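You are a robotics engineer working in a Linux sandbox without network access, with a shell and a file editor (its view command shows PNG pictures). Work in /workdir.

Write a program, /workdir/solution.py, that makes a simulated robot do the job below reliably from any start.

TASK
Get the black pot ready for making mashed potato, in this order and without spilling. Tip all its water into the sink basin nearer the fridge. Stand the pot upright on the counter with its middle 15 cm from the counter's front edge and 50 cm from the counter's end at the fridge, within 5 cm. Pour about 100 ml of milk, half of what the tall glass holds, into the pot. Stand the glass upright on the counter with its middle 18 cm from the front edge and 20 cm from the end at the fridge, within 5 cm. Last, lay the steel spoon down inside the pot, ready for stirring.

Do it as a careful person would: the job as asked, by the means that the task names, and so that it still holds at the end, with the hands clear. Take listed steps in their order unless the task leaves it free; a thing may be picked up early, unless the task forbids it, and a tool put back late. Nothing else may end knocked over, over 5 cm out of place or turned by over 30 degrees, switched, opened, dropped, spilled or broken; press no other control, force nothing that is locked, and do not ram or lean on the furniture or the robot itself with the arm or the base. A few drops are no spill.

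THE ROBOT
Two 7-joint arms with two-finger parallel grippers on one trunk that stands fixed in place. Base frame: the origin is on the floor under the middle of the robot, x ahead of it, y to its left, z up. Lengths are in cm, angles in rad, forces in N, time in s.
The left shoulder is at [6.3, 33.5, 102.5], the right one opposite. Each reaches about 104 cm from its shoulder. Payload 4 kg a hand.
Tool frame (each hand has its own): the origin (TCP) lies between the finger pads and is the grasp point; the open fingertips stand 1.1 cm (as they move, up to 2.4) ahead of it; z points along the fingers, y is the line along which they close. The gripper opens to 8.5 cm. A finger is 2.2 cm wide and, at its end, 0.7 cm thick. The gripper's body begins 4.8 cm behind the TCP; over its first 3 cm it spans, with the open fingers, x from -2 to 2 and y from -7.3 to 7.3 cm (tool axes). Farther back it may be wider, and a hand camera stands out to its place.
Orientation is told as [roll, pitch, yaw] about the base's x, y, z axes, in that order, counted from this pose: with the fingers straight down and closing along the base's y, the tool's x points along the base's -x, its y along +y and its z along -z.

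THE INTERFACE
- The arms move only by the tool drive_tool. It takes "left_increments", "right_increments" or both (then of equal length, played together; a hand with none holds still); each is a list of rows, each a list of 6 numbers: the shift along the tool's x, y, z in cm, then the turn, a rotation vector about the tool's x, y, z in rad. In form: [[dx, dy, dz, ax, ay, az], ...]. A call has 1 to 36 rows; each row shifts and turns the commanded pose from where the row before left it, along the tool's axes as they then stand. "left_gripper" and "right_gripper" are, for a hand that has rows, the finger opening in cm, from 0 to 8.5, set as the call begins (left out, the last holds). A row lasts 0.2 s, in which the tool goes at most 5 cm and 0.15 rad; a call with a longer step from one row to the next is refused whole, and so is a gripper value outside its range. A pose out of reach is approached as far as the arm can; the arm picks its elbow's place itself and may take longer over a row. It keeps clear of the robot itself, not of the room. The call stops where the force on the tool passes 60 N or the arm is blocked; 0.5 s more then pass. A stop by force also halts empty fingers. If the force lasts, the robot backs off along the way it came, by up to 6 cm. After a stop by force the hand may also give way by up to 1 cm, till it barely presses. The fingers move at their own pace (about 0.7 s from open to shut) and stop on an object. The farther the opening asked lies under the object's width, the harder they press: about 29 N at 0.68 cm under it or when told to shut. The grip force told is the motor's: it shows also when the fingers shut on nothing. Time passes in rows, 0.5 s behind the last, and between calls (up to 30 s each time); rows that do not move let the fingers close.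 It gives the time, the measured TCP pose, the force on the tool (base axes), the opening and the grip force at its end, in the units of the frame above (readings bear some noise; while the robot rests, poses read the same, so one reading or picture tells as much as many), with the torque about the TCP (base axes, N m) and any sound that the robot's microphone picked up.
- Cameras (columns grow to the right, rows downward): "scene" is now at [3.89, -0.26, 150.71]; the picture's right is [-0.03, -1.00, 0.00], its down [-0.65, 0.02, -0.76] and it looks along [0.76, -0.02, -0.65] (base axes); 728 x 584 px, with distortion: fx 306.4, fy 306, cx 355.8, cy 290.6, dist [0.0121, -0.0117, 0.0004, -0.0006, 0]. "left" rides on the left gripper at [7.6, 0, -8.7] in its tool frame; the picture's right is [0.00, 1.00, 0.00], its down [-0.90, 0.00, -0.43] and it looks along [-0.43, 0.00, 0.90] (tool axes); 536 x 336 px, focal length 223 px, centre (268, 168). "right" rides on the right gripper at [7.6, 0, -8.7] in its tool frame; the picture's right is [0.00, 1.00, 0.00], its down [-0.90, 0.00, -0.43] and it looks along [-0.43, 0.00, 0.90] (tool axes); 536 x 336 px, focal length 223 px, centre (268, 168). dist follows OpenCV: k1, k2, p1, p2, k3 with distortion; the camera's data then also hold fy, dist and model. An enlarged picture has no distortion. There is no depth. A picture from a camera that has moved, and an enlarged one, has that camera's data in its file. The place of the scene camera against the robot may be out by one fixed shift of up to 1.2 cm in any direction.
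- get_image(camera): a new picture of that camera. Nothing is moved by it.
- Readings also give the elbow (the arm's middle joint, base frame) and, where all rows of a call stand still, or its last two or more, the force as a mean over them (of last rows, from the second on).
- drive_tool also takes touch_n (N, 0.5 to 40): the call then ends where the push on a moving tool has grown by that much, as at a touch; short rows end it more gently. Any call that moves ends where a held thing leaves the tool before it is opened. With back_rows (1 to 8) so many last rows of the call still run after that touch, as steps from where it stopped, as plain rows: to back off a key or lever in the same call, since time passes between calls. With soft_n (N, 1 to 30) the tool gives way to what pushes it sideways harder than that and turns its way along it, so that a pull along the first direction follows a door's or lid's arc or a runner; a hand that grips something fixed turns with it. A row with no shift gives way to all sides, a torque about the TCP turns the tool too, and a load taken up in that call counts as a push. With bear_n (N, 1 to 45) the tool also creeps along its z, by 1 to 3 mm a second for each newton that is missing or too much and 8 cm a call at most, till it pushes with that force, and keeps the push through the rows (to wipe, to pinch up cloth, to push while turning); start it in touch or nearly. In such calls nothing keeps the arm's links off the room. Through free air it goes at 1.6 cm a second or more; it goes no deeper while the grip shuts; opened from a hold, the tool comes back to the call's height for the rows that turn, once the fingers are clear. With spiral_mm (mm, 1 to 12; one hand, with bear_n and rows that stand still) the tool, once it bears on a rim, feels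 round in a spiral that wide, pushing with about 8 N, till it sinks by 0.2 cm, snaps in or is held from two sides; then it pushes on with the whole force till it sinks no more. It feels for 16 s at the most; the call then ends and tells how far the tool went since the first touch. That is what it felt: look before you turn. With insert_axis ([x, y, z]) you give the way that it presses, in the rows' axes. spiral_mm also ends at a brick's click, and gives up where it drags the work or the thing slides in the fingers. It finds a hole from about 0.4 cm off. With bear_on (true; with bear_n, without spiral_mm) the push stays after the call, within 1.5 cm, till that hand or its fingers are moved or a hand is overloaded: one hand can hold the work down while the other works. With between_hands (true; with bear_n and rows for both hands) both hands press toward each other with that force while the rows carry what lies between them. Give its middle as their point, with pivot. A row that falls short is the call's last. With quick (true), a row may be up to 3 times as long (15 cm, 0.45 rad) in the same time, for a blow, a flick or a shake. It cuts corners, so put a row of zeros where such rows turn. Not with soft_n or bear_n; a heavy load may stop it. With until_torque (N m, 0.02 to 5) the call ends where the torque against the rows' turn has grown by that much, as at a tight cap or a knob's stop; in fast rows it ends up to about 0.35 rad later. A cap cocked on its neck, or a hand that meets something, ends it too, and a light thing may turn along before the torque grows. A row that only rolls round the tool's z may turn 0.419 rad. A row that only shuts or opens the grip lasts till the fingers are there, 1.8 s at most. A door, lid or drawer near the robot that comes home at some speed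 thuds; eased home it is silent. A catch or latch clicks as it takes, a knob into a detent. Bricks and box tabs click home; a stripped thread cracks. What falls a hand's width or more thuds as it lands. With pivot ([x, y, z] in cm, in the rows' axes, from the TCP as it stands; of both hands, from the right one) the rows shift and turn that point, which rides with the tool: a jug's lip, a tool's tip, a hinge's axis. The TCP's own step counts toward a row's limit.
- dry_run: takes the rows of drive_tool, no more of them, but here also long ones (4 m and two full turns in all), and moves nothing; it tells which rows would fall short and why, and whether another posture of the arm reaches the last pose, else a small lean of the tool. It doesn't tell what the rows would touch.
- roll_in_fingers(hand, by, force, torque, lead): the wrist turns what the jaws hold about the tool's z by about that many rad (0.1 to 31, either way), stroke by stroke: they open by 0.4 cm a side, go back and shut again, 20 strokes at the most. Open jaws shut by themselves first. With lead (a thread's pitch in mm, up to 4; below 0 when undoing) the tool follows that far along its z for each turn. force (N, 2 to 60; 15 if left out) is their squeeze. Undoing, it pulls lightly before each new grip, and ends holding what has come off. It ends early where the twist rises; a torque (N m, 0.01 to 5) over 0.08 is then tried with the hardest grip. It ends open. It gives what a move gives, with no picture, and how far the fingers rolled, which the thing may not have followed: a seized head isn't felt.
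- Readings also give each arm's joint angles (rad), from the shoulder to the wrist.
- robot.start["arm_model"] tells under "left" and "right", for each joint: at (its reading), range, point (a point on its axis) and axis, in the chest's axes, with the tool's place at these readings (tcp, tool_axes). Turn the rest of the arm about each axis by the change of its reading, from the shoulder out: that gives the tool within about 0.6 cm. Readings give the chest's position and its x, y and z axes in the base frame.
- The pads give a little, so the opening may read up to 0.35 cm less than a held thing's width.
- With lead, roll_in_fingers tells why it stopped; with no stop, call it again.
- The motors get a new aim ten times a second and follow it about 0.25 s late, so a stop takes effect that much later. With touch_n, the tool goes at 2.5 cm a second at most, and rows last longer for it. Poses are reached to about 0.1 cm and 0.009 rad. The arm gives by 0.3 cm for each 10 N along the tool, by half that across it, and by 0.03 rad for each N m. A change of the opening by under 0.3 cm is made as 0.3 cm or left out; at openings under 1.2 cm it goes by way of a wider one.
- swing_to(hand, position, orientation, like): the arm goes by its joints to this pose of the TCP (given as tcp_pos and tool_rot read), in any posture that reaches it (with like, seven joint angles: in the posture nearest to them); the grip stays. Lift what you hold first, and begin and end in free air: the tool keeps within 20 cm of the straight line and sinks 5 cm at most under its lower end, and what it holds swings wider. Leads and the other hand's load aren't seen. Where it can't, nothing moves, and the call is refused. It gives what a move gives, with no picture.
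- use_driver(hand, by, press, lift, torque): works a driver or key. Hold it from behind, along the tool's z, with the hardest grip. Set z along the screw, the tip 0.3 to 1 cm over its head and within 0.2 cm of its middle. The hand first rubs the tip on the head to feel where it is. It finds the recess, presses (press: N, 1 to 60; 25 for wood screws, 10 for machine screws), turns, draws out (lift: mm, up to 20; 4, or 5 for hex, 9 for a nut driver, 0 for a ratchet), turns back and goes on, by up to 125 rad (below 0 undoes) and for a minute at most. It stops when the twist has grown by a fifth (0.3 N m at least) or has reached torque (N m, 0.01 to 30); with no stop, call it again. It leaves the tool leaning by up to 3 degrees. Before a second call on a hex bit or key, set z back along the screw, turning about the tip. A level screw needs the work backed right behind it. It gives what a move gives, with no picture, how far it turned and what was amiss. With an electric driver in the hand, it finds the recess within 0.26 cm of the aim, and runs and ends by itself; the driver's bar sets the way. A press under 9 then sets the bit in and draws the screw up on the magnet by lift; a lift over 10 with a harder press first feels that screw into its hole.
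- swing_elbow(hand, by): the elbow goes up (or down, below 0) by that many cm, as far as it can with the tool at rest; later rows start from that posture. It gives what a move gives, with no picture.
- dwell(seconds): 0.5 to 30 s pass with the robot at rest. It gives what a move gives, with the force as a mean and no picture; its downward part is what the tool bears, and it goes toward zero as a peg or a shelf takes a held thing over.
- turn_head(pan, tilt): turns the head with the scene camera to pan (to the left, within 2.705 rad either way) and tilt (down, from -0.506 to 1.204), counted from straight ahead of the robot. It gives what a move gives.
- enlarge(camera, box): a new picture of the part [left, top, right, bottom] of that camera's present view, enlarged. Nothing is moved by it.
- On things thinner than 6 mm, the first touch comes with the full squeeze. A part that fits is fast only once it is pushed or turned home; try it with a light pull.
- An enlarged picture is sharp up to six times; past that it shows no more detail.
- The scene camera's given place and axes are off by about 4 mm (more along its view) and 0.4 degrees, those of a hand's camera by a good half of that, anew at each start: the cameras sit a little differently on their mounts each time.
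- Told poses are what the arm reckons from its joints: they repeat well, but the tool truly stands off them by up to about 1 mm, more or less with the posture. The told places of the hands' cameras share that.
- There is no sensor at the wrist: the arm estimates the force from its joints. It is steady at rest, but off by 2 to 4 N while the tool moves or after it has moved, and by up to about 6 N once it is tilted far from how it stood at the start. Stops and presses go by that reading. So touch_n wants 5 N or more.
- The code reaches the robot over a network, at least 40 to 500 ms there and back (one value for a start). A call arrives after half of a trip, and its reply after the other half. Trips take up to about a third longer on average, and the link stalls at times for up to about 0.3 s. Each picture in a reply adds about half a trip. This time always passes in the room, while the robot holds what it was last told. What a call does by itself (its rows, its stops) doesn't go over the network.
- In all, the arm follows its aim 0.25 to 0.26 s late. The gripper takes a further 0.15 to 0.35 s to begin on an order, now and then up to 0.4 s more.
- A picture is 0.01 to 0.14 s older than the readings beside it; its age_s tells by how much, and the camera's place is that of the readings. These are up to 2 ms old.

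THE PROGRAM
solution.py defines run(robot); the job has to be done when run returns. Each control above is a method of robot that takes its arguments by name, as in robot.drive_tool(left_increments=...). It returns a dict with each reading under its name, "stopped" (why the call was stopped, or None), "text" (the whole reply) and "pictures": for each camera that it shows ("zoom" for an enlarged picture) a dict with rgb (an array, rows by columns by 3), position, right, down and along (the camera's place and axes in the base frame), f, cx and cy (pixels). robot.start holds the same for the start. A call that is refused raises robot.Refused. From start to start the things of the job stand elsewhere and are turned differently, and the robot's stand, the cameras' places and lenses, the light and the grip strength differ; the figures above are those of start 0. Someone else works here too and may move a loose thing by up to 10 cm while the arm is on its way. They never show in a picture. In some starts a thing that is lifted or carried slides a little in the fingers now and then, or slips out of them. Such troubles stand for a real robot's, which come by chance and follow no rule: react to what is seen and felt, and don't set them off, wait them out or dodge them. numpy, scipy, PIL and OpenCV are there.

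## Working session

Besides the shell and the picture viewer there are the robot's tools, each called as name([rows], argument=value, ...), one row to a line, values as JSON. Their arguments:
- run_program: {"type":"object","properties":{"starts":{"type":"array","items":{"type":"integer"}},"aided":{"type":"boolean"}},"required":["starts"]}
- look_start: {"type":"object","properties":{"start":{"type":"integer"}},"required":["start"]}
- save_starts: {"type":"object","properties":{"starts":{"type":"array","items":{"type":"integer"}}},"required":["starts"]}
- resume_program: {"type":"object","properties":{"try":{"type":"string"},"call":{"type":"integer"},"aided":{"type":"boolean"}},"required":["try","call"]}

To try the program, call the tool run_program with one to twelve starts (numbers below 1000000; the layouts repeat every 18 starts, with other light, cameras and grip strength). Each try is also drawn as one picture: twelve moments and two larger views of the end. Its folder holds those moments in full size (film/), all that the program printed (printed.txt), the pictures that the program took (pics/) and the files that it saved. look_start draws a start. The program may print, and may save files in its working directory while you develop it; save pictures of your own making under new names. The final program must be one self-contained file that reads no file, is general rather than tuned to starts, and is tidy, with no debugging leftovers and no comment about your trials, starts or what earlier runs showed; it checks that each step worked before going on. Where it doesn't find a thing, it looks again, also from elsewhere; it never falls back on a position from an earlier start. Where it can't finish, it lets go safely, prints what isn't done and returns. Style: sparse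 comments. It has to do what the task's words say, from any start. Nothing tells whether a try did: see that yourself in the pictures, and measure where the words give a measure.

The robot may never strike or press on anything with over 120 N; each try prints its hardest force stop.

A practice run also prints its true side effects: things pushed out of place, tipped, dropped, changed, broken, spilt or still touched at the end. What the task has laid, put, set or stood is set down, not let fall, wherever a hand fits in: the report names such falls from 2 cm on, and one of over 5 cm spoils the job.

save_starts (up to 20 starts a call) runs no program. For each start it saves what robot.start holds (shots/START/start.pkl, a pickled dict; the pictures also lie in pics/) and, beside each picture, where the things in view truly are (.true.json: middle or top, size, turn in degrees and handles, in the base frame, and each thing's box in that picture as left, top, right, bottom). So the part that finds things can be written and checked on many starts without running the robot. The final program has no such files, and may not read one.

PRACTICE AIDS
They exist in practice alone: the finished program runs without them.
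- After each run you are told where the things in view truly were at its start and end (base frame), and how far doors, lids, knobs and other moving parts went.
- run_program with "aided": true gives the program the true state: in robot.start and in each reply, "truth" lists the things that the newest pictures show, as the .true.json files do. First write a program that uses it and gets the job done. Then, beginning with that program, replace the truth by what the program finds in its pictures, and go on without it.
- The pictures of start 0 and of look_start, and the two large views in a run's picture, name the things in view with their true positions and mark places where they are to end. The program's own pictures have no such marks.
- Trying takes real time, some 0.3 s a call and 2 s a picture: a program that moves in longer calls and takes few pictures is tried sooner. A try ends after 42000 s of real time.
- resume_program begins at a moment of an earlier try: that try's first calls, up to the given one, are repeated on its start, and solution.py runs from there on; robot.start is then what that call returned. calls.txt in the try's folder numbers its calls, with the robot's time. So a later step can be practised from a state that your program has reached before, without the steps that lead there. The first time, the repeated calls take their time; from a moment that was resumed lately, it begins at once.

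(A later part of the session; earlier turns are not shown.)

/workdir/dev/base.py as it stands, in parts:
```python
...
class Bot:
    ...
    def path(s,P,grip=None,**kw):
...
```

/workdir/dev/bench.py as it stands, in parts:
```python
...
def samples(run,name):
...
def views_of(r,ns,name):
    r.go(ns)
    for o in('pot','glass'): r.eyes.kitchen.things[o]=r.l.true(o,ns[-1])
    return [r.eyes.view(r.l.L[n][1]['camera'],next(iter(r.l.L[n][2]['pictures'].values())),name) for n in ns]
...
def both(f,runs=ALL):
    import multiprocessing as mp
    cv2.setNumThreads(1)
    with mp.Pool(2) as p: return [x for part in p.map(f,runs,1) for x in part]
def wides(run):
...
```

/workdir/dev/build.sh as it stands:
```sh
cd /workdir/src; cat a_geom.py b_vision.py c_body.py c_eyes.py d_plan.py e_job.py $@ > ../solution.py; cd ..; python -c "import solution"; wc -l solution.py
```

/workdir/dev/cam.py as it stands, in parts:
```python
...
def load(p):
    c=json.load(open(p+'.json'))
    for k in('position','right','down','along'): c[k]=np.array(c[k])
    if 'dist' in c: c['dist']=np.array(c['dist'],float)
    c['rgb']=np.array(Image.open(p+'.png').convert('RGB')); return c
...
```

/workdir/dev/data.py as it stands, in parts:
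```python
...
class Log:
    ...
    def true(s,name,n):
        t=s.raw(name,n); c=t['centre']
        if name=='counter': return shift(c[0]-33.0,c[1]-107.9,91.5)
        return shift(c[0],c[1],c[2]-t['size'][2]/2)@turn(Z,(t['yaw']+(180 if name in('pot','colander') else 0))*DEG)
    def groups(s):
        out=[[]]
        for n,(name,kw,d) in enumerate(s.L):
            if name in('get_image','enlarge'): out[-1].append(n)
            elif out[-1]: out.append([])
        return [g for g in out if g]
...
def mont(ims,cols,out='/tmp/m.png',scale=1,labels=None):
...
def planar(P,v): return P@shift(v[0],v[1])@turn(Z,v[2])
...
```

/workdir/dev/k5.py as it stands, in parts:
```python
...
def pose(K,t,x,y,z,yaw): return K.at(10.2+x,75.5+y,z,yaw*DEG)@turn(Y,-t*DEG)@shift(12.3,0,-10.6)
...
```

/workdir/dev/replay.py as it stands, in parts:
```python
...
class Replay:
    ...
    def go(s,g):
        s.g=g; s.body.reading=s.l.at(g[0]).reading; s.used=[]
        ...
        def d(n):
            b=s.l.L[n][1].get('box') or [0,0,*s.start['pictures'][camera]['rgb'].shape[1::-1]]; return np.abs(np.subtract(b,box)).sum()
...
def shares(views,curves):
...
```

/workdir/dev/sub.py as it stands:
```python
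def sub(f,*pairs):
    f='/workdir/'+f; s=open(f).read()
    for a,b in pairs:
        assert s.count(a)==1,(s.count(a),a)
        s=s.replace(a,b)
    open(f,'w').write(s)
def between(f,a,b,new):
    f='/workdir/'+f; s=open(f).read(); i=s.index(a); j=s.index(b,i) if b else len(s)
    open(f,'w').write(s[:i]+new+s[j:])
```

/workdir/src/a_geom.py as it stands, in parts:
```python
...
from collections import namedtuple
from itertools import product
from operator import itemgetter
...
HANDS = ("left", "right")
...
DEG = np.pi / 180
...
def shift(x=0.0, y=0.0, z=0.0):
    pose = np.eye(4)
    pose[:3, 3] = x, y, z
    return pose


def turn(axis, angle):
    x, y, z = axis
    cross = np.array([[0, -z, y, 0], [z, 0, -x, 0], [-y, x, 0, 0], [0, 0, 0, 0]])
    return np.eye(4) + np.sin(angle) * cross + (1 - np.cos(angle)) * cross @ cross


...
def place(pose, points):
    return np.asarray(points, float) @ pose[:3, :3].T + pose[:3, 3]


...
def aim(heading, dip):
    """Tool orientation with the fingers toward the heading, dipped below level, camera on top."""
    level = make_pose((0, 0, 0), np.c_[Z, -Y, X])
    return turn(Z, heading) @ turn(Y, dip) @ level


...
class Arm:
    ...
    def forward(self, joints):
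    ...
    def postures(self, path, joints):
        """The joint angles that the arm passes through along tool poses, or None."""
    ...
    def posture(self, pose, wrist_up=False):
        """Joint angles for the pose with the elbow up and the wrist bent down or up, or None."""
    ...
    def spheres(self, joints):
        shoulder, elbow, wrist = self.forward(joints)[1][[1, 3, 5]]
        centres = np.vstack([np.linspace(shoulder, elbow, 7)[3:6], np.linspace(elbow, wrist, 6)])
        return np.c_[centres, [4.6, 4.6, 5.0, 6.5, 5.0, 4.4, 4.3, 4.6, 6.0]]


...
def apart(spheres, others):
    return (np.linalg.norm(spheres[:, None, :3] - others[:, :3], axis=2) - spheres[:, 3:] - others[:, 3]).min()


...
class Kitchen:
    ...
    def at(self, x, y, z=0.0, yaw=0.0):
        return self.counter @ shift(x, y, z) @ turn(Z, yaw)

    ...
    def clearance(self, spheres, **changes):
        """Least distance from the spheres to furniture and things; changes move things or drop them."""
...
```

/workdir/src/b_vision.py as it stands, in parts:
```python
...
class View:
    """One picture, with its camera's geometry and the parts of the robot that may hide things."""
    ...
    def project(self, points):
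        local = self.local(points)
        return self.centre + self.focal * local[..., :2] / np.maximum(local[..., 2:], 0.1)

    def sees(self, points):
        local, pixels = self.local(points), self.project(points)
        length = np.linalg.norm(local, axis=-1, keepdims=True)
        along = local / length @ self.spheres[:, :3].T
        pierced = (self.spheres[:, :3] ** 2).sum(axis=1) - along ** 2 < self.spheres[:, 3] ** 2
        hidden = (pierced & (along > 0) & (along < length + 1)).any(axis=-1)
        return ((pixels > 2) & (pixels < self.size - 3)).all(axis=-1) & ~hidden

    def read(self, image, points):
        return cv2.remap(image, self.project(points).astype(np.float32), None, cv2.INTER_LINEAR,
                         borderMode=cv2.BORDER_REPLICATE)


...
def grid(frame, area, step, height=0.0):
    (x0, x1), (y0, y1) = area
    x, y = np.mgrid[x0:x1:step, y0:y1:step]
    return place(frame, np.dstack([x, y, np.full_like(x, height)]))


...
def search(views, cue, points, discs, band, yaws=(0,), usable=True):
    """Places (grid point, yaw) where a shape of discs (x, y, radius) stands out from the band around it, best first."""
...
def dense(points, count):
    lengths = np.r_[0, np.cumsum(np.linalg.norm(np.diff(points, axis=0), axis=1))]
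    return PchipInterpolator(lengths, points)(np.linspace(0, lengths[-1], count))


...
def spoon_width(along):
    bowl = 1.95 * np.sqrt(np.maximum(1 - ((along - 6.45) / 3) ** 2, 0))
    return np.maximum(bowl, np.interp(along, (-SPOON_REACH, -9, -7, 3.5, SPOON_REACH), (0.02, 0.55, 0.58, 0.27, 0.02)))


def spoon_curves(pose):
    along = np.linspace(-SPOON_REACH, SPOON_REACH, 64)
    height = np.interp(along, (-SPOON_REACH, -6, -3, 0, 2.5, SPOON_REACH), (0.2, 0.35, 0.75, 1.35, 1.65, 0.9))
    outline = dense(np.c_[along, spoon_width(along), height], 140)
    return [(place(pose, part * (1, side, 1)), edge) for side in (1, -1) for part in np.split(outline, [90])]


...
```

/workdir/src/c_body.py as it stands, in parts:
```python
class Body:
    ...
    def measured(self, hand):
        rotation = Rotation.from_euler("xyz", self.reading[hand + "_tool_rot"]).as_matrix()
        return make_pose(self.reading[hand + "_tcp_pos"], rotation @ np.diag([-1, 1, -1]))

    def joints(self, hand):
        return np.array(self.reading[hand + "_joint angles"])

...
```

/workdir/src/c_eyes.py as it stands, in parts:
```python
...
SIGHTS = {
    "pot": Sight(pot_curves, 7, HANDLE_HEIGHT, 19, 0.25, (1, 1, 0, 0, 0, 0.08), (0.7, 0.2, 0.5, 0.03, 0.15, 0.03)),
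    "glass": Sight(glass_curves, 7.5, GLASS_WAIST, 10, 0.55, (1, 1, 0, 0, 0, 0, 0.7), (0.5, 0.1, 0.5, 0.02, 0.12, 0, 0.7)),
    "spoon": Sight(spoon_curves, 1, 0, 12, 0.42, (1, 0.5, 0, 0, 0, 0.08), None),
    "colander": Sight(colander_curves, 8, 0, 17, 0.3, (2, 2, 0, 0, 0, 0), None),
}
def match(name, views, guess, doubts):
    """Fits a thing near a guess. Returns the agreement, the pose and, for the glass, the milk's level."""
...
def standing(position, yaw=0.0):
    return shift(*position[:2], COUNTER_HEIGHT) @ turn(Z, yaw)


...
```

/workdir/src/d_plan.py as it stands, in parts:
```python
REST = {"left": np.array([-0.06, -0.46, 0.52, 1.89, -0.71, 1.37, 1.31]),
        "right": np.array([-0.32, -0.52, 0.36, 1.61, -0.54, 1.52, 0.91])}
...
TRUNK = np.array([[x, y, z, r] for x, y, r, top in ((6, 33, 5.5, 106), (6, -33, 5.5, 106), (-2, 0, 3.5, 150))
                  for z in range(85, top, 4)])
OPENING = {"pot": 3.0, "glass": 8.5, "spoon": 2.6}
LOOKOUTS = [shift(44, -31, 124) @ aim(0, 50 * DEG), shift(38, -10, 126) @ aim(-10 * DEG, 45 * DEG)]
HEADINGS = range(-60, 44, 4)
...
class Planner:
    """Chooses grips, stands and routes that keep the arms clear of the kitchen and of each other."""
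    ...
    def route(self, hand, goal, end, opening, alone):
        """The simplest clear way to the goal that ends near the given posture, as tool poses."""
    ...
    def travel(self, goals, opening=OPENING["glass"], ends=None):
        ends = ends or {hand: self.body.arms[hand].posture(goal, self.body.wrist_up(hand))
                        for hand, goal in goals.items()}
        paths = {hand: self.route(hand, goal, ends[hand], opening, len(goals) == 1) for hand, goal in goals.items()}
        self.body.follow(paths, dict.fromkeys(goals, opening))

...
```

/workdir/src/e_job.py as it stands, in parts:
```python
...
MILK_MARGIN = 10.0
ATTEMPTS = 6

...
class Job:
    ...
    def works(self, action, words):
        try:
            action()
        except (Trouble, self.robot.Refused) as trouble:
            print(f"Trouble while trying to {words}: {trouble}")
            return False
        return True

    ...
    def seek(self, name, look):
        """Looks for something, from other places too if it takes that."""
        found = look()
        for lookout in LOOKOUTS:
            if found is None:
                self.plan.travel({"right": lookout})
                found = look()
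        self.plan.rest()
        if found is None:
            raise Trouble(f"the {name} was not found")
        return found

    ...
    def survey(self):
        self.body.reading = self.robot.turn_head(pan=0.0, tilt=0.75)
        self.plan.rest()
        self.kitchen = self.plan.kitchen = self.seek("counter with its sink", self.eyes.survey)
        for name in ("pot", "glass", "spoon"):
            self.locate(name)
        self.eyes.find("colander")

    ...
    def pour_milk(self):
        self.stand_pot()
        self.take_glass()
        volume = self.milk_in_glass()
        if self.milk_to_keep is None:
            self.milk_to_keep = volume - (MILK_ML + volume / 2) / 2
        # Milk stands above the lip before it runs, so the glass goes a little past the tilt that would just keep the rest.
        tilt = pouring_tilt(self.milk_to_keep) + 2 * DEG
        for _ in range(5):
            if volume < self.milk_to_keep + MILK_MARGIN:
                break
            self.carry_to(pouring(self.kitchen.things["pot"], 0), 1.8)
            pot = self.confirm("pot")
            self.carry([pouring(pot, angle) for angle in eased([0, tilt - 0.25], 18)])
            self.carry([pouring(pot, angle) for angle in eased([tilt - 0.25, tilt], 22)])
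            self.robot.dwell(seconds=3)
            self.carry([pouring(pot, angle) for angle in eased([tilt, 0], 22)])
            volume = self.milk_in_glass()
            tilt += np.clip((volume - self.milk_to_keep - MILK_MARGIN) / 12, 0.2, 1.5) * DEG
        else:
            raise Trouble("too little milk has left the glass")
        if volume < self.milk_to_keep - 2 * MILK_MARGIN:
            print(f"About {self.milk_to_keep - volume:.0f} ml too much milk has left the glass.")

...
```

```bash
cd /workdir && cat dev/data.py && cat > /tmp/dump.py <<'E'
import sys; sys.path.insert(0,'dev')
from bench import *
import pickle
def f(run):
    out=[]
    for r,ns,vs,T,held in samples(run,'spoon'):
        if min(np.linalg.norm(v.project(place(T,(0,0,1)))/v.size-.5) for v in vs)>.1: continue
        g=planar(T,np.zeros(3))
        a,P,_=match('spoon',vs,g,SIGHTS['spoon'].standing)
        out.append((run,ns,[dict(rgb=v.rgb.astype(np.uint8),pose=v.pose,focal=v.focal,centre=v.centre,spheres=v.spheres) for v in vs],T,a,P,r.eyes.kitchen.counter))
    return out
R=both(f); pickle.dump(R,open('/tmp/spoons.pkl','wb'))
for r in sorted(R,key=lambda r:r[4])[:24]: print(r[0],r[1],'%.2f'%r[4])
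E
time OMP_NUM_THREADS=1 python /tmp/dump.py
```

```text
import pickle,glob,numpy as np,types,cv2
from PIL import Image,ImageDraw
np.set_printoptions(precision=2,suppress=True,linewidth=200)
def build(*parts):
    g={}
    for p in parts: exec(compile(open(f'/workdir/src/{p}.py').read(),p,'exec'),g)
    return g
G=build('a_geom','b_vision','c_body','c_eyes'); globals().update({k:v for k,v in G.items() if not k.startswith('__')})
NAMES={"pot":"black pot","glass":"tall glass","spoon":"spoon","counter":"sink counter","colander":"colander"}
class Log:
    def __init__(s,run):
        s.run=run; s.L=pickle.load(open(f'/workdir/runs/{run}/log.pkl','rb')); s.body=Body(types.SimpleNamespace(start=s.L[0][2]))
    def at(s,n):
        s.body.reading=next(d for _,_,d in s.L[n::-1] if 'left_tcp_pos' in d); return s.body
    def view(s,n):
        b=s.at(n); name,kw,d=s.L[n]
        p=next(iter(d['pictures'].values())); v=View(p,camera_pose(p),np.vstack([b.spheres(h) for h in HANDS])); v.n=n; v.cam=kw['camera']; return v
    def views(s,*ns): return [s.view(n) for n in ns]
    def raw(s,name,n):
        return next(t for _,_,d in s.L[n::-1] for t in d.get('truth') or [] if t['name']==NAMES[name])
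    def true(s,name,n):
        t=s.raw(name,n); c=t['centre']
        if name=='counter': return shift(c[0]-33.0,c[1]-107.9,91.5)
        return shift(c[0],c[1],c[2]-t['size'][2]/2)@turn(Z,(t['yaw']+(180 if name in('pot','colander') else 0))*DEG)
    def groups(s):
        out=[[]]
        for n,(name,kw,d) in enumerate(s.L):
            if name in('get_image','enlarge'): out[-1].append(n)
            elif out[-1]: out.append([])
        return [g for g in out if g]
RUNS=[f'008_start{s}' for s in range(6,18)]
def mont(ims,cols,out='/tmp/m.png',scale=1,labels=None):
    ims=[Image.fromarray(np.clip(i,0,255).astype(np.uint8)).convert('RGB') for i in ims]
    ims=[i.resize((int(i.width*scale),int(i.height*scale)),Image.LANCZOS) for i in ims]
    for i,l in zip(ims,labels or []): ImageDraw.Draw(i).text((3,3),str(l),fill=(0,255,0))
    rows=[ims[k:k+cols] for k in range(0,len(ims),cols)]
    W=Image.new('RGB',(max(sum(i.width for i in r) for r in rows),sum(max(i.height for i in r) for r in rows))); y=0
    for r in rows:
        x=0
        for i in r: W.paste(i,(x,y)); x+=i.width
        y+=max(i.height for i in r)
    W.save(out)
def draw(v,points,img=None,col=(0,255,0)):
    img=v.rgb.astype(np.uint8).copy() if img is None else img
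    for p,ok in zip(v.project(points),v.sees(points)):
        if np.abs(p).max()<5000: cv2.circle(img,tuple((p*16).round().astype(int).tolist()),14,col if ok else (0,0,255),-1,cv2.LINE_AA,4)
    return img
def calibrated(run):
    l=Log(run); g=l.groups()[0]; left,right,scene,z1,z2=l.views(*g[:5])
    D=camera_correction(z1,granite_pairs(z1,right,shift(*corner([scene],lambda v:-darkness(v),grid(shift(z=91.5),[(5,95),(-95,20)],.5))))); plain=l.view
    def view(n):
        v=plain(n)
        if v.cam=='scene': v.pose=v.pose@D; v.error=.4
        return v
    l.view=view; return l
def planar(P,v): return P@shift(v[0],v[1])@turn(Z,v[2])
def err(P,T): return np.r_[(P-T)[:2,3],((yaw_of(P)-yaw_of(T))/DEG+180)%360-180]
011_start28 [328, 329, 330] 0.28
011_start28 [322, 323, 324] 0.30
011_start28 [297, 298, 299] 0.34
011_start28 [379, 380, 381] 0.35
011_start28 [318, 319, 320] 0.36
011_start28 [310, 311, 312] 0.36
011_start28 [334, 335, 336] 0.39
010_start40 [155, 156, 157] 0.39
011_start28 [375, 376, 377] 0.40
010_start37 [194, 195, 196] 0.43
010_start37 [199, 200, 201] 0.45
010_start38 [163, 164, 165] 0.46
010_start38 [158, 159, 160] 0.46
011_start28 [369, 370, 371] 0.46
010_start37 [154, 155, 156] 0.47
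010_start44 [129, 130, 131] 0.47
011_start28 [251, 252, 253] 0.48
011_start28 [209, 210, 211] 0.49
010_start40 [172, 173, 174] 0.49
010_start37 [157, 158, 159] 0.49
010_start44 [76, 77, 78] 0.50
010_start44 [133, 134, 135] 0.51
011_start28 [75, 76, 77] 0.52
010_start25 [138, 139, 140] 0.52
real	0m11.057s
user	0m17.687s
sys	0m2.718s
```

```bash
cd /workdir && cat > dev/sp.py <<'E'
from bench import *
def mk(d):
    v=View.__new__(View); v.rgb=d['rgb'].astype(np.float32); v.grey=v.rgb.mean(axis=2); v.white=max(np.percentile(v.grey,88),60)
    v.pose,v.focal,v.centre,v.spheres=d['pose'],d['focal'],d['centre'],d['spheres']; v.size=np.array(v.grey.shape[::-1]); return v
SP=sorted([(r[0],r[1],[mk(d) for d in r[2]],*r[3:]) for r in pickle.load(open('/tmp/spoons.pkl','rb'))],key=lambda r:r[4])
def strip(v,P):
    pts=grid(P,[(-12,12),(-4,4)],0.045,1.0).swapaxes(0,1)
    im=v.read(v.rgb,pts)*200/v.white; im[~v.sees(pts)]*=(0.6,0.6,1); return im
E
cat > /tmp/a.py <<'E'
import sys; sys.path.insert(0,'dev')
from sp import *
ims=[];lab=[]
for k in (0,2,3,4,7,9,11,14):
    run,ns,vs,T,a,P,C=SP[k]
    print(run,ns,'%.2f'%a,shares(vs,spoon_curves(P)))
    for v,n in zip(vs,ns): ims.append(strip(v,P)); lab.append(f'{run} {n}')
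mont(ims,3,'/tmp/m.png',1,lab)
E
OMP_NUM_THREADS=1 python /tmp/a.py
```

```text
011_start28 [328, 329, 330] 0.28 0.57(73) 0.00( 0) 0.88(74) 0.00( 0) | 0.92(80) 0.00( 0) 0.91(83) 0.00( 0) | 0.89(99) 0.44(11) 0.90(99) 0.21(75)
011_start28 [297, 298, 299] 0.34 0.52(74) 0.00( 0) 0.87(74) 0.00( 0) | 0.89(99) 0.81(99) 0.81(99) 0.31(99) | 0.90(99) 0.53(13) 0.84(99) 0.19(77)
011_start28 [379, 380, 381] 0.35 0.50(78) 0.00( 0) 0.83(79) 0.00( 0) | 0.92(63) 0.75(99) 0.81(61) 0.51(99) | 0.92(99) 0.71(17) 0.88(99) 0.17(81)
011_start28 [318, 319, 320] 0.36 0.36(74) 0.00( 0) 0.84(75) 0.00( 0) | 0.73(99) 0.24(15) 0.70(99) 0.48(99) | 0.89(99) 0.68(11) 0.89(99) 0.17(75)
010_start40 [155, 156, 157] 0.39 0.81(48) 0.95(51) 0.88(52) 0.63(15) | 0.90(99) 0.49(73) 0.57(99) 0.13(99) | 0.88(73) 0.00( 0) 0.89(78) 0.00( 0)
010_start37 [194, 195, 196] 0.43 0.59(29) 0.46(63) 0.98(31) 0.66(79) | 0.73(99) 0.18( 7) 0.93(99) 0.81(71) | 0.72(33) 0.36(99) 1.00(30) 0.66(99)
010_start38 [163, 164, 165] 0.46 0.95(52) 0.36(99) 1.00(48) 0.82(99) | 0.83(79) 0.16(23) 0.92(95) 0.97(61) | 0.17(34) 0.39(99) 0.80(60) 0.79(99)
010_start37 [154, 155, 156] 0.47 0.93(40) 0.36(57) 0.97(40) 0.53(77) | 0.25(52) 0.29(99) 0.82(45) 0.62(99) | 0.81(19) 0.48(99) 0.99(18) 0.69(99)
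```

View /tmp/m.png

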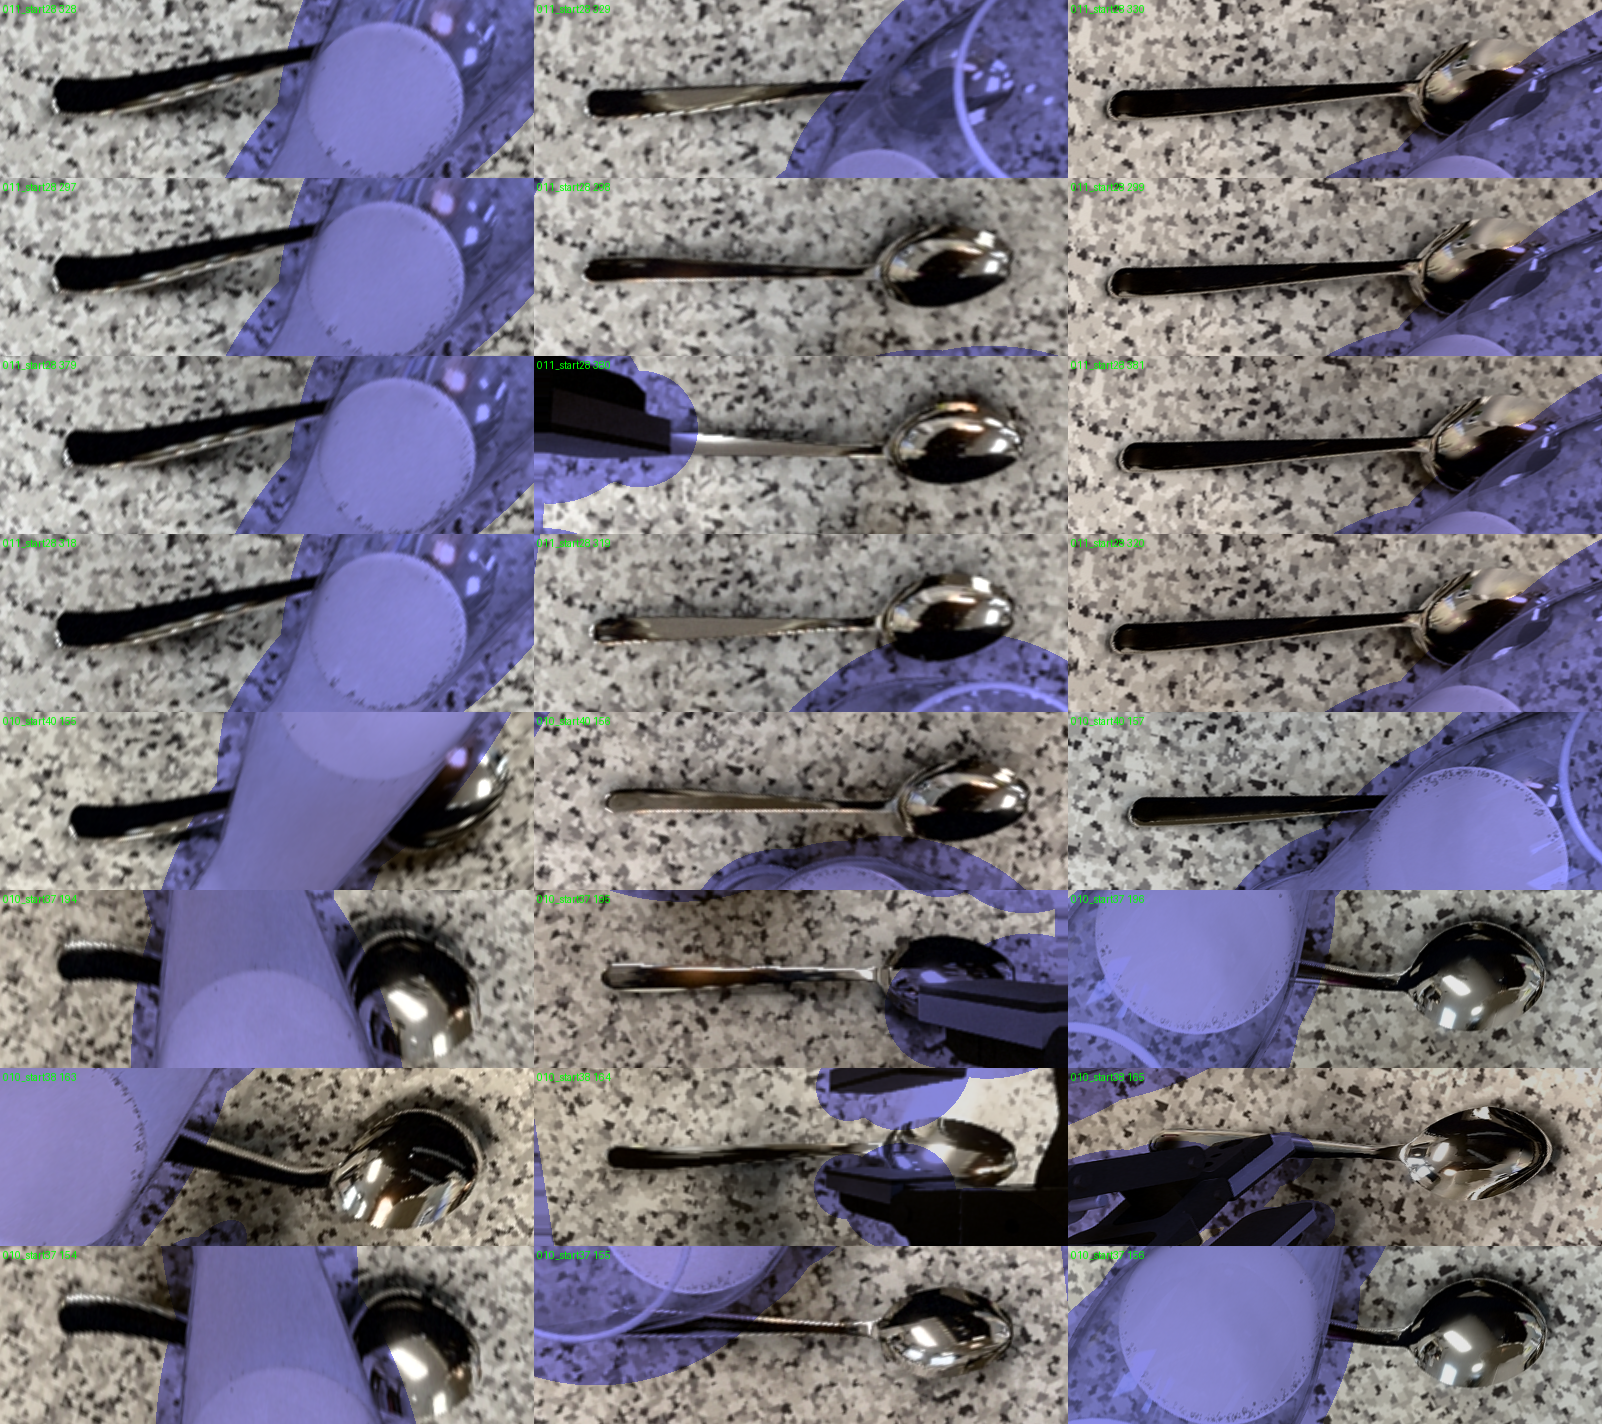

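```bash
cd /workdir && cat > /tmp/t.py <<'E'
import sys; sys.path.insert(0,'dev')
from sp import *
import multiprocessing as mp
c0=G['spoon_curves']
def c1(pose):
    a,b,c,d=[p for p,_ in c0(pose)]
    return [(a,edge),(c,edge),(np.vstack([b,d[::-1]]),edge)]
S=G['SIGHTS']; s0=S['spoon']
V=[s0,s0._replace(curves=c1),s0._replace(curves=c1,grip=.9,standing=(1,.5,0,.12,0,.08))]
def f(k):
    run,ns,vs,T,a,P,C=SP[k]
    rng=np.random.default_rng(k); out=[]
    guess=planar(T,rng.normal(0,(.4,.4,.03)))
    for kind,g in (('true',guess),('flip',guess@turn(Z,np.pi)),('slide',guess@shift(rng.choice((-1,1))*rng.uniform(2,6))),('false',guess@turn(Z,rng.uniform(-.5,.5))@shift(0,rng.choice((-1,1))*rng.uniform(3,8)))):
        row=[]
        for v in V:
            S['spoon']=v; a,P,_=match('spoon',vs,g,v.standing); e=err(P@shift(z=.9),T); row+=[a*(kind not in('false','slide') or np.hypot(*e[:2])>1),np.hypot(*e[:2]),abs(e[2])]
        out.append([kind]+row)
    return out
cv2.setNumThreads(1)
with mp.Pool(2) as p: R=[x for part in p.map(f,range(len(SP))) for x in part]
for kind in sorted({r[0] for r in R}):
    S=np.array([r[1:] for r in R if r[0]==kind]).reshape(-1,len(V),3); print(kind,len(S))
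    for i in range(len(V)): print('  ',i,'a',np.percentile(S[:,i,0],(0,3,10,50,90,97,100)),'pos',np.percentile(S[:,i,1],(50,90,100)),'yaw',np.percentile(S[:,i,2],(50,90,100)))
E
time OMP_NUM_THREADS=1 python /tmp/t.py
```

```text
false 102
   0 a [0.01 0.03 0.04 0.16 0.23 0.28 0.4 ] pos [5.79 7.42 8.32] yaw [16.86 26.86 36.69]
   1 a [0.01 0.1  0.13 0.17 0.26 0.29 0.37] pos [5.74 7.42 8.58] yaw [16.72 27.34 36.64]
   2 a [0.01 0.1  0.12 0.17 0.27 0.33 0.45] pos [5.77 7.44 8.34] yaw [15.42 27.24 36.49]
flip 102
   0 a [0.09 0.15 0.18 0.25 0.34 0.37 0.41] pos [0.44 1.04 1.71] yaw [177.34 179.39 179.99]
   1 a [0.2  0.22 0.24 0.31 0.37 0.39 0.44] pos [0.44 1.03 1.63] yaw [177.61 179.73 179.96]
   2 a [0.21 0.22 0.24 0.32 0.38 0.4  0.4 ] pos [0.41 1.01 1.76] yaw [177.46 179.31 179.97]
slide 102
   0 a [0.   0.1  0.14 0.21 0.3  0.34 0.47] pos [4.02 5.8  7.46] yaw [ 1.75  5.2  10.69]
   1 a [0.   0.16 0.19 0.28 0.37 0.48 0.61] pos [3.98 5.97 7.42] yaw [ 1.89  5.05 12.07]
   2 a [0.   0.16 0.19 0.28 0.41 0.5  0.61] pos [3.92 6.05 7.9 ] yaw [ 1.62  4.73 11.85]
true 102
   0 a [0.27 0.35 0.45 0.6  0.7  0.76 0.84] pos [0.24 0.41 1.06] yaw [0.49 1.61 3.53]
   1 a [0.39 0.48 0.54 0.69 0.78 0.8  0.86] pos [0.25 0.41 0.9 ] yaw [0.5  1.57 3.55]
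   2 a [0.33 0.44 0.58 0.7  0.79 0.81 0.83] pos [0.25 0.44 0.8 ] yaw [0.41 1.34 3.28]
real	1m15.325s
user	2m25.729s
sys	0m1.047s
```

```bash
cd /workdir && python - <<'E'
import sys; sys.path.insert(0,'dev')
from sub import *
sub('src/b_vision.py',('''    outline = dense(np.c_[along, spoon_width(along), height], 140)
    return [(place(pose, part * (1, side, 1)), edge) for side in (1, -1) for part in np.split(outline, [90])]
''','''    handle, bowl = np.split(dense(np.c_[along, spoon_width(along), height], 140), [90])
    mirror = 1, -1, 1
    return [(place(pose, part), edge) for part in (handle, handle * mirror, np.vstack([bowl, bowl[::-1] * mirror]))]
'''))
sub('src/c_eyes.py',('1, 0, 12, 0.42,','1, 0, 12, 0.44,'))
E
grep -n "HELD_WIDTH =" src/e_job.py
cat > /tmp/w.py <<'E'
import sys; sys.path.insert(0,'dev')
from bench import *
def f(run):
    out=[]
    for r,kind,ns in wides(run):
        if kind!='small': continue
        T=r.l.true('spoon',ns[-1])
        if T[2,3]>92 or np.hypot(*(T-r.l.true('pot',ns[-1]))[:2,3])<10: continue
        vs=views_of(r,ns,'spoon')
        out.append((run,ns,[dict(rgb=v.rgb.astype(np.uint8),pose=v.pose,focal=v.focal,centre=v.centre,spheres=v.spheres) for v in vs],T,r.eyes.kitchen.counter,r.l.true('glass',ns[-1]),r.l.true('pot',ns[-1])))
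    return out
R=both(f); pickle.dump(R,open('/tmp/wides.pkl','wb')); print(len(R))
E
OMP_NUM_THREADS=1 python /tmp/w.py
cat > /tmp/w2.py <<'E'
import sys; sys.path.insert(0,'dev')
from sp import *
import multiprocessing as mp
W=pickle.load(open('/tmp/wides.pkl','rb'))
def f(k):
    run,ns,vs,T,C,gl,pot=W[k]; vs=[mk(d) for d in vs]
    area = [(-8, 50), (-8, 60)]
    along = np.arange(-9, 9.1, 0.5)
    found = search(vs, darkness, grid(C, area, 0.25, 1), np.c_[along, 0 * along, spoon_width(along)], 1.2,
                   range(0, 360, 5), (grid(np.eye(4), area, 0.25) > (-1, 0.5, -1)).all(axis=2))
    poses=[standing(p,y) for p,y in found[:12]]
    ms=[match('spoon',vs,p,SIGHTS['spoon'].standing) for p in poses]
    ok=[np.hypot(*err(P,T)[:2])<1.5 and abs(err(P,T)[2])<10 for a,P,_ in ms]
    good=max([a for (a,_,_),o in zip(ms,ok) if o],default=0); bad=max([a for (a,_,_),o in zip(ms,ok) if not o],default=0)
    near=min(poses,key=lambda p:np.hypot(*err(p,T)[:2]))
    return run,ns[0],k,ok.index(True) if any(ok) else -1,round(good,2),round(bad,2),err(near,T).round(1)
cv2.setNumThreads(1)
with mp.Pool(2) as p: R=p.map(f,range(len(W)))
for r in R: print(*r)
E
time OMP_NUM_THREADS=1 python /tmp/w2.py
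```

```text
6:HELD_WIDTH = {"pot": (1.1, 1.9), "glass": (5.2, 7.2), "spoon": (0.1, 1.6)}
44
010_start25 14 0 1 0.6 0.28 [0.1 0.2 2. ]
010_start25 20 1 1 0.61 0.28 [-0.1  0.2  2. ]
010_start27 14 2 0 0.62 0.31 [-0.  0.  3.]
010_start27 20 3 0 0.62 0.31 [-0.  0.  3.]
010_start36 14 4 0 0.56 0.28 [-0.2  0.6  3. ]
010_start36 20 5 0 0.56 0.28 [-0.2  0.6  3. ]
010_start37 15 6 3 0.71 0.29 [-0.3  0.9  1. ]
010_start37 21 7 3 0.71 0.28 [-0.3  0.9  1. ]
010_start37 151 8 4 0.46 0.3 [-0.4  0.4 -3. ]
010_start38 14 9 0 0.76 0.35 [0.2 0.7 1. ]
010_start38 20 10 0 0.76 0.35 [0.2 0.7 1. ]
010_start38 151 11 0 0.53 0.25 [ 0.3  0.4 -1. ]
010_start39 14 12 0 0.66 0.31 [0.3 0.6 2. ]
010_start39 20 13 0 0.66 0.31 [0.3 0.6 2. ]
010_start40 14 14 0 0.62 0.31 [-0.2  0.1  0. ]
010_start40 20 15 0 0.62 0.31 [-0.2  0.1  0. ]
010_start40 150 16 3 0.37 0.32 [-0.4  0.1 -2. ]
010_start40 162 17 5 0.47 0.38 [-0.4  0.1 -2. ]
010_start41 21 18 3 0.76 0.33 [ 0.3  0.5 -1. ]
010_start41 27 19 3 0.76 0.33 [ 0.3  0.5 -1. ]
010_start42 21 20 0 0.59 0.29 [-0.1  0.2 -1. ]
010_start42 27 21 0 0.59 0.29 [-0.1  0.2 -1. ]
010_start42 71 22 2 0.73 0.37 [-0.3  0.2 -1. ]
010_start44 14 23 0 0.65 0.25 [-0.2  0.   1. ]
010_start44 20 24 0 0.64 0.22 [-0.2  0.   1. ]
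010_start50 15 25 3 0.48 0.39 [-0.5  0.1 -6. ]
010_start50 21 26 3 0.49 0.4 [-0.5  0.1 -6. ]
010_start51 14 27 0 0.66 0.19 [-0.1  0.3  2. ]
010_start51 20 28 0 0.65 0.19 [-0.1  0.3  2. ]
010_start51 202 29 0 0.56 0.21 [ 0.3 -0.  -3. ]
011_start28 13 30 0 0.62 0.29 [-0.4  0.3 -3. ]
011_start28 19 31 0 0.61 0.29 [-0.4  0.3 -3. ]
011_start28 244 32 3 0.34 0.28 [-0.9  0.1  2. ]
011_start28 300 33 0 0.22 0.27 [-1.   0.5  1. ]
011_start28 313 34 2 0.29 0.24 [-0.8  0.5  1. ]
011_start28 325 35 0 0.46 0.28 [-1.   0.5  1. ]
011_start28 372 36 0 0.31 0.28 [-0.5  0.3  1. ]
011_start29 13 37 0 0.6 0.22 [-0.   0.6  1. ]
011_start29 19 38 0 0.6 0.23 [-0.   0.6  1. ]
011_start60 13 39 0 0.68 0.29 [-0.   0.6 -1. ]
011_start60 19 40 0 0.68 0.3 [-0.   0.6 -1. ]
011_start60 63 41 1 0.73 0.33 [-0.3  0.6 -1. ]
011_start68 13 42 3 0.56 0.26 [ 0.2 -0.9 -6. ]
011_start68 19 43 3 0.57 0.27 [ 0.2 -0.9 -6. ]
real	0m51.774s
user	1m28.669s
sys	0m4.302s
```

```bash
cd /workdir && cat > /tmp/l.py <<'E'
import sys; sys.path.insert(0,'dev')
from bench import *
exec(open('src/d_plan.py').read(),G); globals().update({k:v for k,v in G.items() if not k.startswith('__')})
r=Replay('011_start28'); gs=r.l.groups(); r.go(gs[0][:5]); K=r.eyes.survey()
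import re
lines=open('runs/011_start28/printed.txt').read().split('\n')
n=[int(re.match(r'\d+',l)[0]) for l in lines[:269] if re.match(r'\d+ ',l)][-1]
for o in('pot','glass','spoon','colander'): K.things[o]=r.l.true(o,n)
b=r.l.at(n); b.pose={h:b.measured(h) for h in HANDS}; p=Planner(b); p.kitchen=K
print(n,b.pose['right'][:3,3],b.joints('right'))
arm=b.arms['right']
for L in LOOKOUTS+[shift(38,-14,126)@aim(-10*DEG,45*DEG),shift(42,-14,126)@aim(0*DEG,45*DEG),shift(42,-14,126)@aim(0*DEG,50*DEG),shift(44,-12,126)@aim(0*DEG,50*DEG),shift(40,-42,126)@aim(10*DEG,50*DEG)]:
    j=arm.posture(L); s=b.spheres('right',j,8.5)
    try: n=len(p.route('right',L,j,8.5,True))
    except Trouble as t: n=t
    print(L[:3,3],j,'kitchen %.1f trunk %.1f left %.1f'%(K.clearance(s),apart(s,TRUNK),apart(s,b.spheres('left'))),n)
E
OMP_NUM_THREADS=1 python /tmp/l.py; grep -l "37\.[0-9]*, -\(9\|10\)\.[0-9]*, 12[56]\|38\.[0-9]*, -\(9\|10\)\.[0-9]*, 12[56]" runs/0*/printed.txt
```

```text
150 [ 44.15 -31.06 124.05] [-0.71 -0.35 -0.44  1.7  -0.34  1.1   0.29]
[ 44. -31. 124.] [ 0.14 -0.31  0.02  1.72  0.1   1.04 -0.14] kitchen 18.0 trunk 8.6 left 51.5 11
[ 38. -10. 126.] [ 1.21 -0.06  0.01  1.52  0.77  1.51 -1.35] kitchen 23.0 trunk 8.4 left 29.7 there is no clear way for the right arm
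[ 38. -14. 126.] [ 1.15 -0.15  0.01  1.6   0.76  1.48 -1.3 ] kitchen 23.2 trunk 8.4 left 33.6 there is no clear way for the right arm
[ 42. -14. 126.] [ 0.95 -0.18  0.02  1.62  0.65  1.24 -1.  ] kitchen 22.7 trunk 8.5 left 34.5 there is no clear way for the right arm
[ 42. -14. 126.] [ 0.88 -0.14  0.02  1.54  0.54  1.29 -0.89] kitchen 22.7 trunk 8.4 left 34.6 33
[ 44. -12. 126.] [ 0.87 -0.08  0.01  1.48  0.53  1.28 -0.89] kitchen 22.5 trunk 8.4 left 33.2 35
[ 40. -42. 126.] [-0.7  -0.28  0.01  1.63 -0.53  1.34  0.89] kitchen 6.6 trunk 8.5 left 46.8 8
runs/011_start28/printed.txt
```

```bash
cd /workdir && python - <<'E'
s=open('/tmp/l.py').read()
i=s.index('for L in LOOKOUTS')
s=s[:i]+'''
j0=b.joints('right'); here=b.pose['right']; base=dict(b.reading)
for corner in ((37.1,-53),(32.1,-48)):
  K.counter=shift(*corner,91.5)
  for L in [shift(52,-24,122)@aim(-10*DEG,50*DEG),shift(52,-24,122)@aim(0,50*DEG),shift(52,-22,123)@aim(5*DEG,50*DEG),shift(54,-34,121)@aim(0,50*DEG)]:
    b.reading=dict(base); b.pose['right']=here
    j=arm.posture(L); s=b.spheres('right',j,8.5)
    try:
        path=p.route('right',L,j,8.5,True); n=len(path); je=arm.postures(path,j0)[-1]
        b.reading['right_joint angles']=je; b.pose['right']=L
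        n=(n,round(np.abs(je-j).max(),2),len(p.route('right',arm.forward(REST['right'])[0],REST['right'],8.5,True)))
    except Trouble as t: n=t
    print(L[:3,3],j,'kitchen %.1f trunk %.1f left %.1f'%(K.clearance(s),apart(s,TRUNK),apart(s,b.spheres('left'))),n)
print(arm.forward(REST['right'])[0])
'''
open('/tmp/l.py','w').write(s)
E
OMP_NUM_THREADS=1 python /tmp/l.py
```

```text
150 [ 44.15 -31.06 124.05] [-0.71 -0.35 -0.44  1.7  -0.34  1.1   0.29]
[ 52. -24. 122.] [ 0.45 -0.05  0.01  1.58  0.44  1.05 -0.72] kitchen 14.2 trunk 8.4 left 45.7 (23, np.float64(1.25), 22)
[ 52. -24. 122.] [ 0.35 -0.09  0.02  1.62  0.26  0.96 -0.41] kitchen 14.2 trunk 8.4 left 46.5 (14, np.float64(1.19), 19)
[ 52. -22. 123.] [ 0.35 -0.09  0.02  1.58  0.2   0.97 -0.3 ] kitchen 14.1 trunk 8.4 left 45.0 (14, np.float64(1.13), 18)
[ 54. -34. 121.] [-0.02 -0.08  0.01  1.64 -0.03  0.88  0.05] kitchen 12.3 trunk 8.4 left 55.4 (9, np.float64(0.71), 15)
[ 52. -24. 122.] [ 0.45 -0.05  0.01  1.58  0.44  1.05 -0.72] kitchen 9.2 trunk 8.4 left 45.7 (23, np.float64(1.25), 22)
[ 52. -24. 122.] [ 0.35 -0.09  0.02  1.62  0.26  0.96 -0.41] kitchen 9.2 trunk 8.4 left 46.5 (14, np.float64(1.19), 19)
[ 52. -22. 123.] [ 0.35 -0.09  0.02  1.58  0.2   0.97 -0.3 ] kitchen 9.1 trunk 8.4 left 45.0 (14, np.float64(1.13), 18)
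[ 54. -34. 121.] [-0.02 -0.08  0.01  1.64 -0.03  0.88  0.05] kitchen 7.4 trunk 8.4 left 55.4 (9, np.float64(0.71), 15)
[[  0.61   0.34   0.72  30.02]
 [  0.22  -0.94   0.26 -37.11]
 [  0.76  -0.01  -0.65 132.75]
 [  0.     0.     0.     1.  ]]
```

```bash
cd /workdir && python - <<'E'
import sys; sys.path.insert(0,'dev')
from sub import *
sub('src/d_plan.py',('shift(38, -10, 126) @ aim(-10 * DEG, 45 * DEG)','shift(54, -34, 121) @ aim(0, 50 * DEG)'))
sub('src/e_job.py',('ATTEMPTS = 6','ATTEMPTS = 8'),('+ 2 * DEG','+ 2.2 * DEG'),
('''            if found is None:
                self.plan.travel({"right": lookout})
                found = look()
''','''            if found is None and self.works(partial(self.plan.travel, {"right": lookout}), "look from elsewhere"):
                found = look()
'''))
sub('src/a_geom.py',('from itertools import product','from functools import partial\nfrom itertools import product'))
E
bash dev/build.sh; cat dev/fk.sh; time bash dev/fk.sh 2>&1 | tail -40
```

```text
1368 solution.py
cd /workdir; A=(${@:-$(seq 0 17)}); H=$(( (${#A[@]}+1)/2 ))
OMP_NUM_THREADS=1 python dev/fake.py ${A[@]:0:$H} > /tmp/f1.txt 2>&1 & OMP_NUM_THREADS=1 python dev/fake.py ${A[@]:$H} > /tmp/f2.txt 2>&1; wait; cat /tmp/f1.txt /tmp/f2.txt | grep -v "^tilt\|^touch" | sed 's/np.float64//g; s/\(\.[0-9][0-9]\)[0-9]*/\1/g; s/  */ /g; s/ (0s)//' | tr '\n' '|' | sed 's/== /\n/g'

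layout 0|hap 3.3|paip 2.5 (2s)| sw l 0.42| sw r 0.40|ahag 2.5| sw l 2.45|gaip 2.8| sw l 2.45|has 2.8|hop 3.1|Done.|arm 3.3 slack 0.19 rim 1.0 2.4 [13.4 51.3] [18. 20.]|
layout 1|hap 3.3|paip 2.6 (1s)|ahag 2.6| sw l 2.46|gaip 3.5| sw l 2.45|has 3.5|hop 2.9|Done.|arm 4.1 slack 0.15 rim 1.0 1.1 [13.4 50. ] [18. 20.]|
layout 2|hap 3.3|paip 2.4 (2s)| sw l 0.44|ahag 2.4| sw l 2.45|gaip 3.7| sw l 2.46|has 3.7|hop 2.9|Done.|arm 4.4 slack 0.18 rim 1.0 2.2 [13.4 51.3] [18. 20.]|
layout 3|hap 2.1|paip 1.3 (3s)| sw r 0.76|ahag 1.3| sw l 2.61|gaip 2.5| sw l 2.44|has 2.5|hop 3.7|Done.|arm 2.8 slack 0.18 rim 1.0 2.3 [13.4 50. ] [18. 20.]|
layout 4|hap 3.3|paip 2.7|ahag 2.7| sw l 2.55|gaip 2.3| sw l 2.46|has 2.8|hop 3.5|Done.|arm 4.1 slack 0.10 rim 0.9 3.3 [13.4 50. ] [18. 20.]|
layout 5| sw r 0.46|hap 3.3|paip 3.4 (1s)|ahag 3.7| sw l 2.49|gaip 2.8| sw l 2.45|has 2.8|hop 3.7|Done.|arm 4.4 slack 0.18 rim 1.0 1.7 [13.4 50. ] [18. 20.]|
layout 6|hap 3.3|paip 0.2|ahag 4.1| sw r 2.59|tsga 2.7 (1s)| sw r 2.41|ahag 1.8| sw l 2.57|gaip 2.3| sw l 2.46|has 2.8|hop 2.0|Done.|arm 3.1 slack 0.08 rim 0.9 1.4 [13.4 50. ] [18. 20.]|
layout 7|hap 3.3|paip 2.6|ahag 2.9| sw l 2.49|gaip 2.2| sw l 2.46|has 2.2|hop 3.6| sw r 0.47|Done.|arm 2.2 slack 0.16 rim 1.0 2.2 [13.4 50. ] [18. 20.]|
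layout 8|hap 3.3|paip 1.2 (3s)|ahag 1.2| sw l 2.50|gaip 3.2| sw l 2.45|has 3.2|hop 3.0|Done.|arm 4.4 slack 0.18 rim 1.0 3.3 [13.4 52.6] [18. 20.]|
layout 9|hap 3.3|paip 2.5|ahag 2.5| sw l 2.56|gaip 2.8| sw l 2.46|has 2.8|hop 3.2|Done.|arm 3.5 slack 0.18 rim 0.9 2.3 [13.4 50. ] [18. 20.]|
layout 10|hap 3.3|paip 4.3|ahag 4.9| sw l 2.46|gaip 2.9| sw l 2.45|has 2.9|hop 2.7|Done.|arm 3.6 slack 0.16 rim 0.9 1.2 [13.4 50. ] [18. 20.]|
layout 11|hap 3.3|paip 2.5 (1s)|ahag 2.7| sw l 2.52|gaip 3.0| sw l 2.46|has 3.0|hop 3.9|Done.|arm 4.4 slack 0.18 rim 1.0 3.4 [13.4 51.3] [18. 20.]|
layout 12|hap 3.3|paip 2.7 (2s)| sw l 0.42| sw r 0.40|ahag 2.7| sw l 2.45|gaip 3.5| sw l 2.45|has 3.5|hop 3.2|Done.|arm 4.4 slack 0.08 rim 1.0 2.3 [13.4 51.3] [18. 20.]|
layout 13|hap 3.3|paip 2.6 (2s)| sw l 0.43| sw r 0.56|ahag 2.6| sw l 2.45|gaip 3.0| sw l 2.45|has 3.9|hop 3.2|Done.|arm 4.4 slack 0.18 rim 1.0 2.2 [13.4 51.3] [18. 20.]|
layout 14| sw r 0.59|hap 3.3|paip 2.4 (3s)|ahag 3.1| sw l 2.43|gaip 2.6 (4s)| sw l 2.45|has 2.6 (2s)|hop 3.0|Done.|arm 3.9 slack 0.17 rim 1.0 1.0 [13.4 52.6] [16.2 20. ]|
layout 15|hap 2.9|paip 1.5 (4s)|ahag 1.9| sw l 2.41|gaip 2.0| sw l 2.44|has 2.0 (1s)|hop 2.9|Done.|arm 1.8 slack 0.19 rim 1.0 3.1 [13.4 52.6] [18. 20.]|
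layout 16|hap 3.3|paip 2.5|ahag 2.5| sw l 2.58|gaip 3.1| sw l 2.46|has 3.1|hop 2.8|Done.|arm 4.4 slack 0.18 rim 1.0 1.3 [13.4 50. ] [18. 20.]|
layout 17|hap 3.3|paip 4.2|ahag 4.2| sw l 2.54|gaip 3.5| sw l 2.46|has 3.7|hop 2.9|Done.|arm 4.4 slack 0.16 rim 0.9 1.6 [13.4 50. ] [18. 20.]|
real	0m38.484s
user	1m13.939s
sys	0m0.155s
```

```bash
cd /workdir && bash dev/build.sh z_log.py
```

```text
1436 solution.py
```

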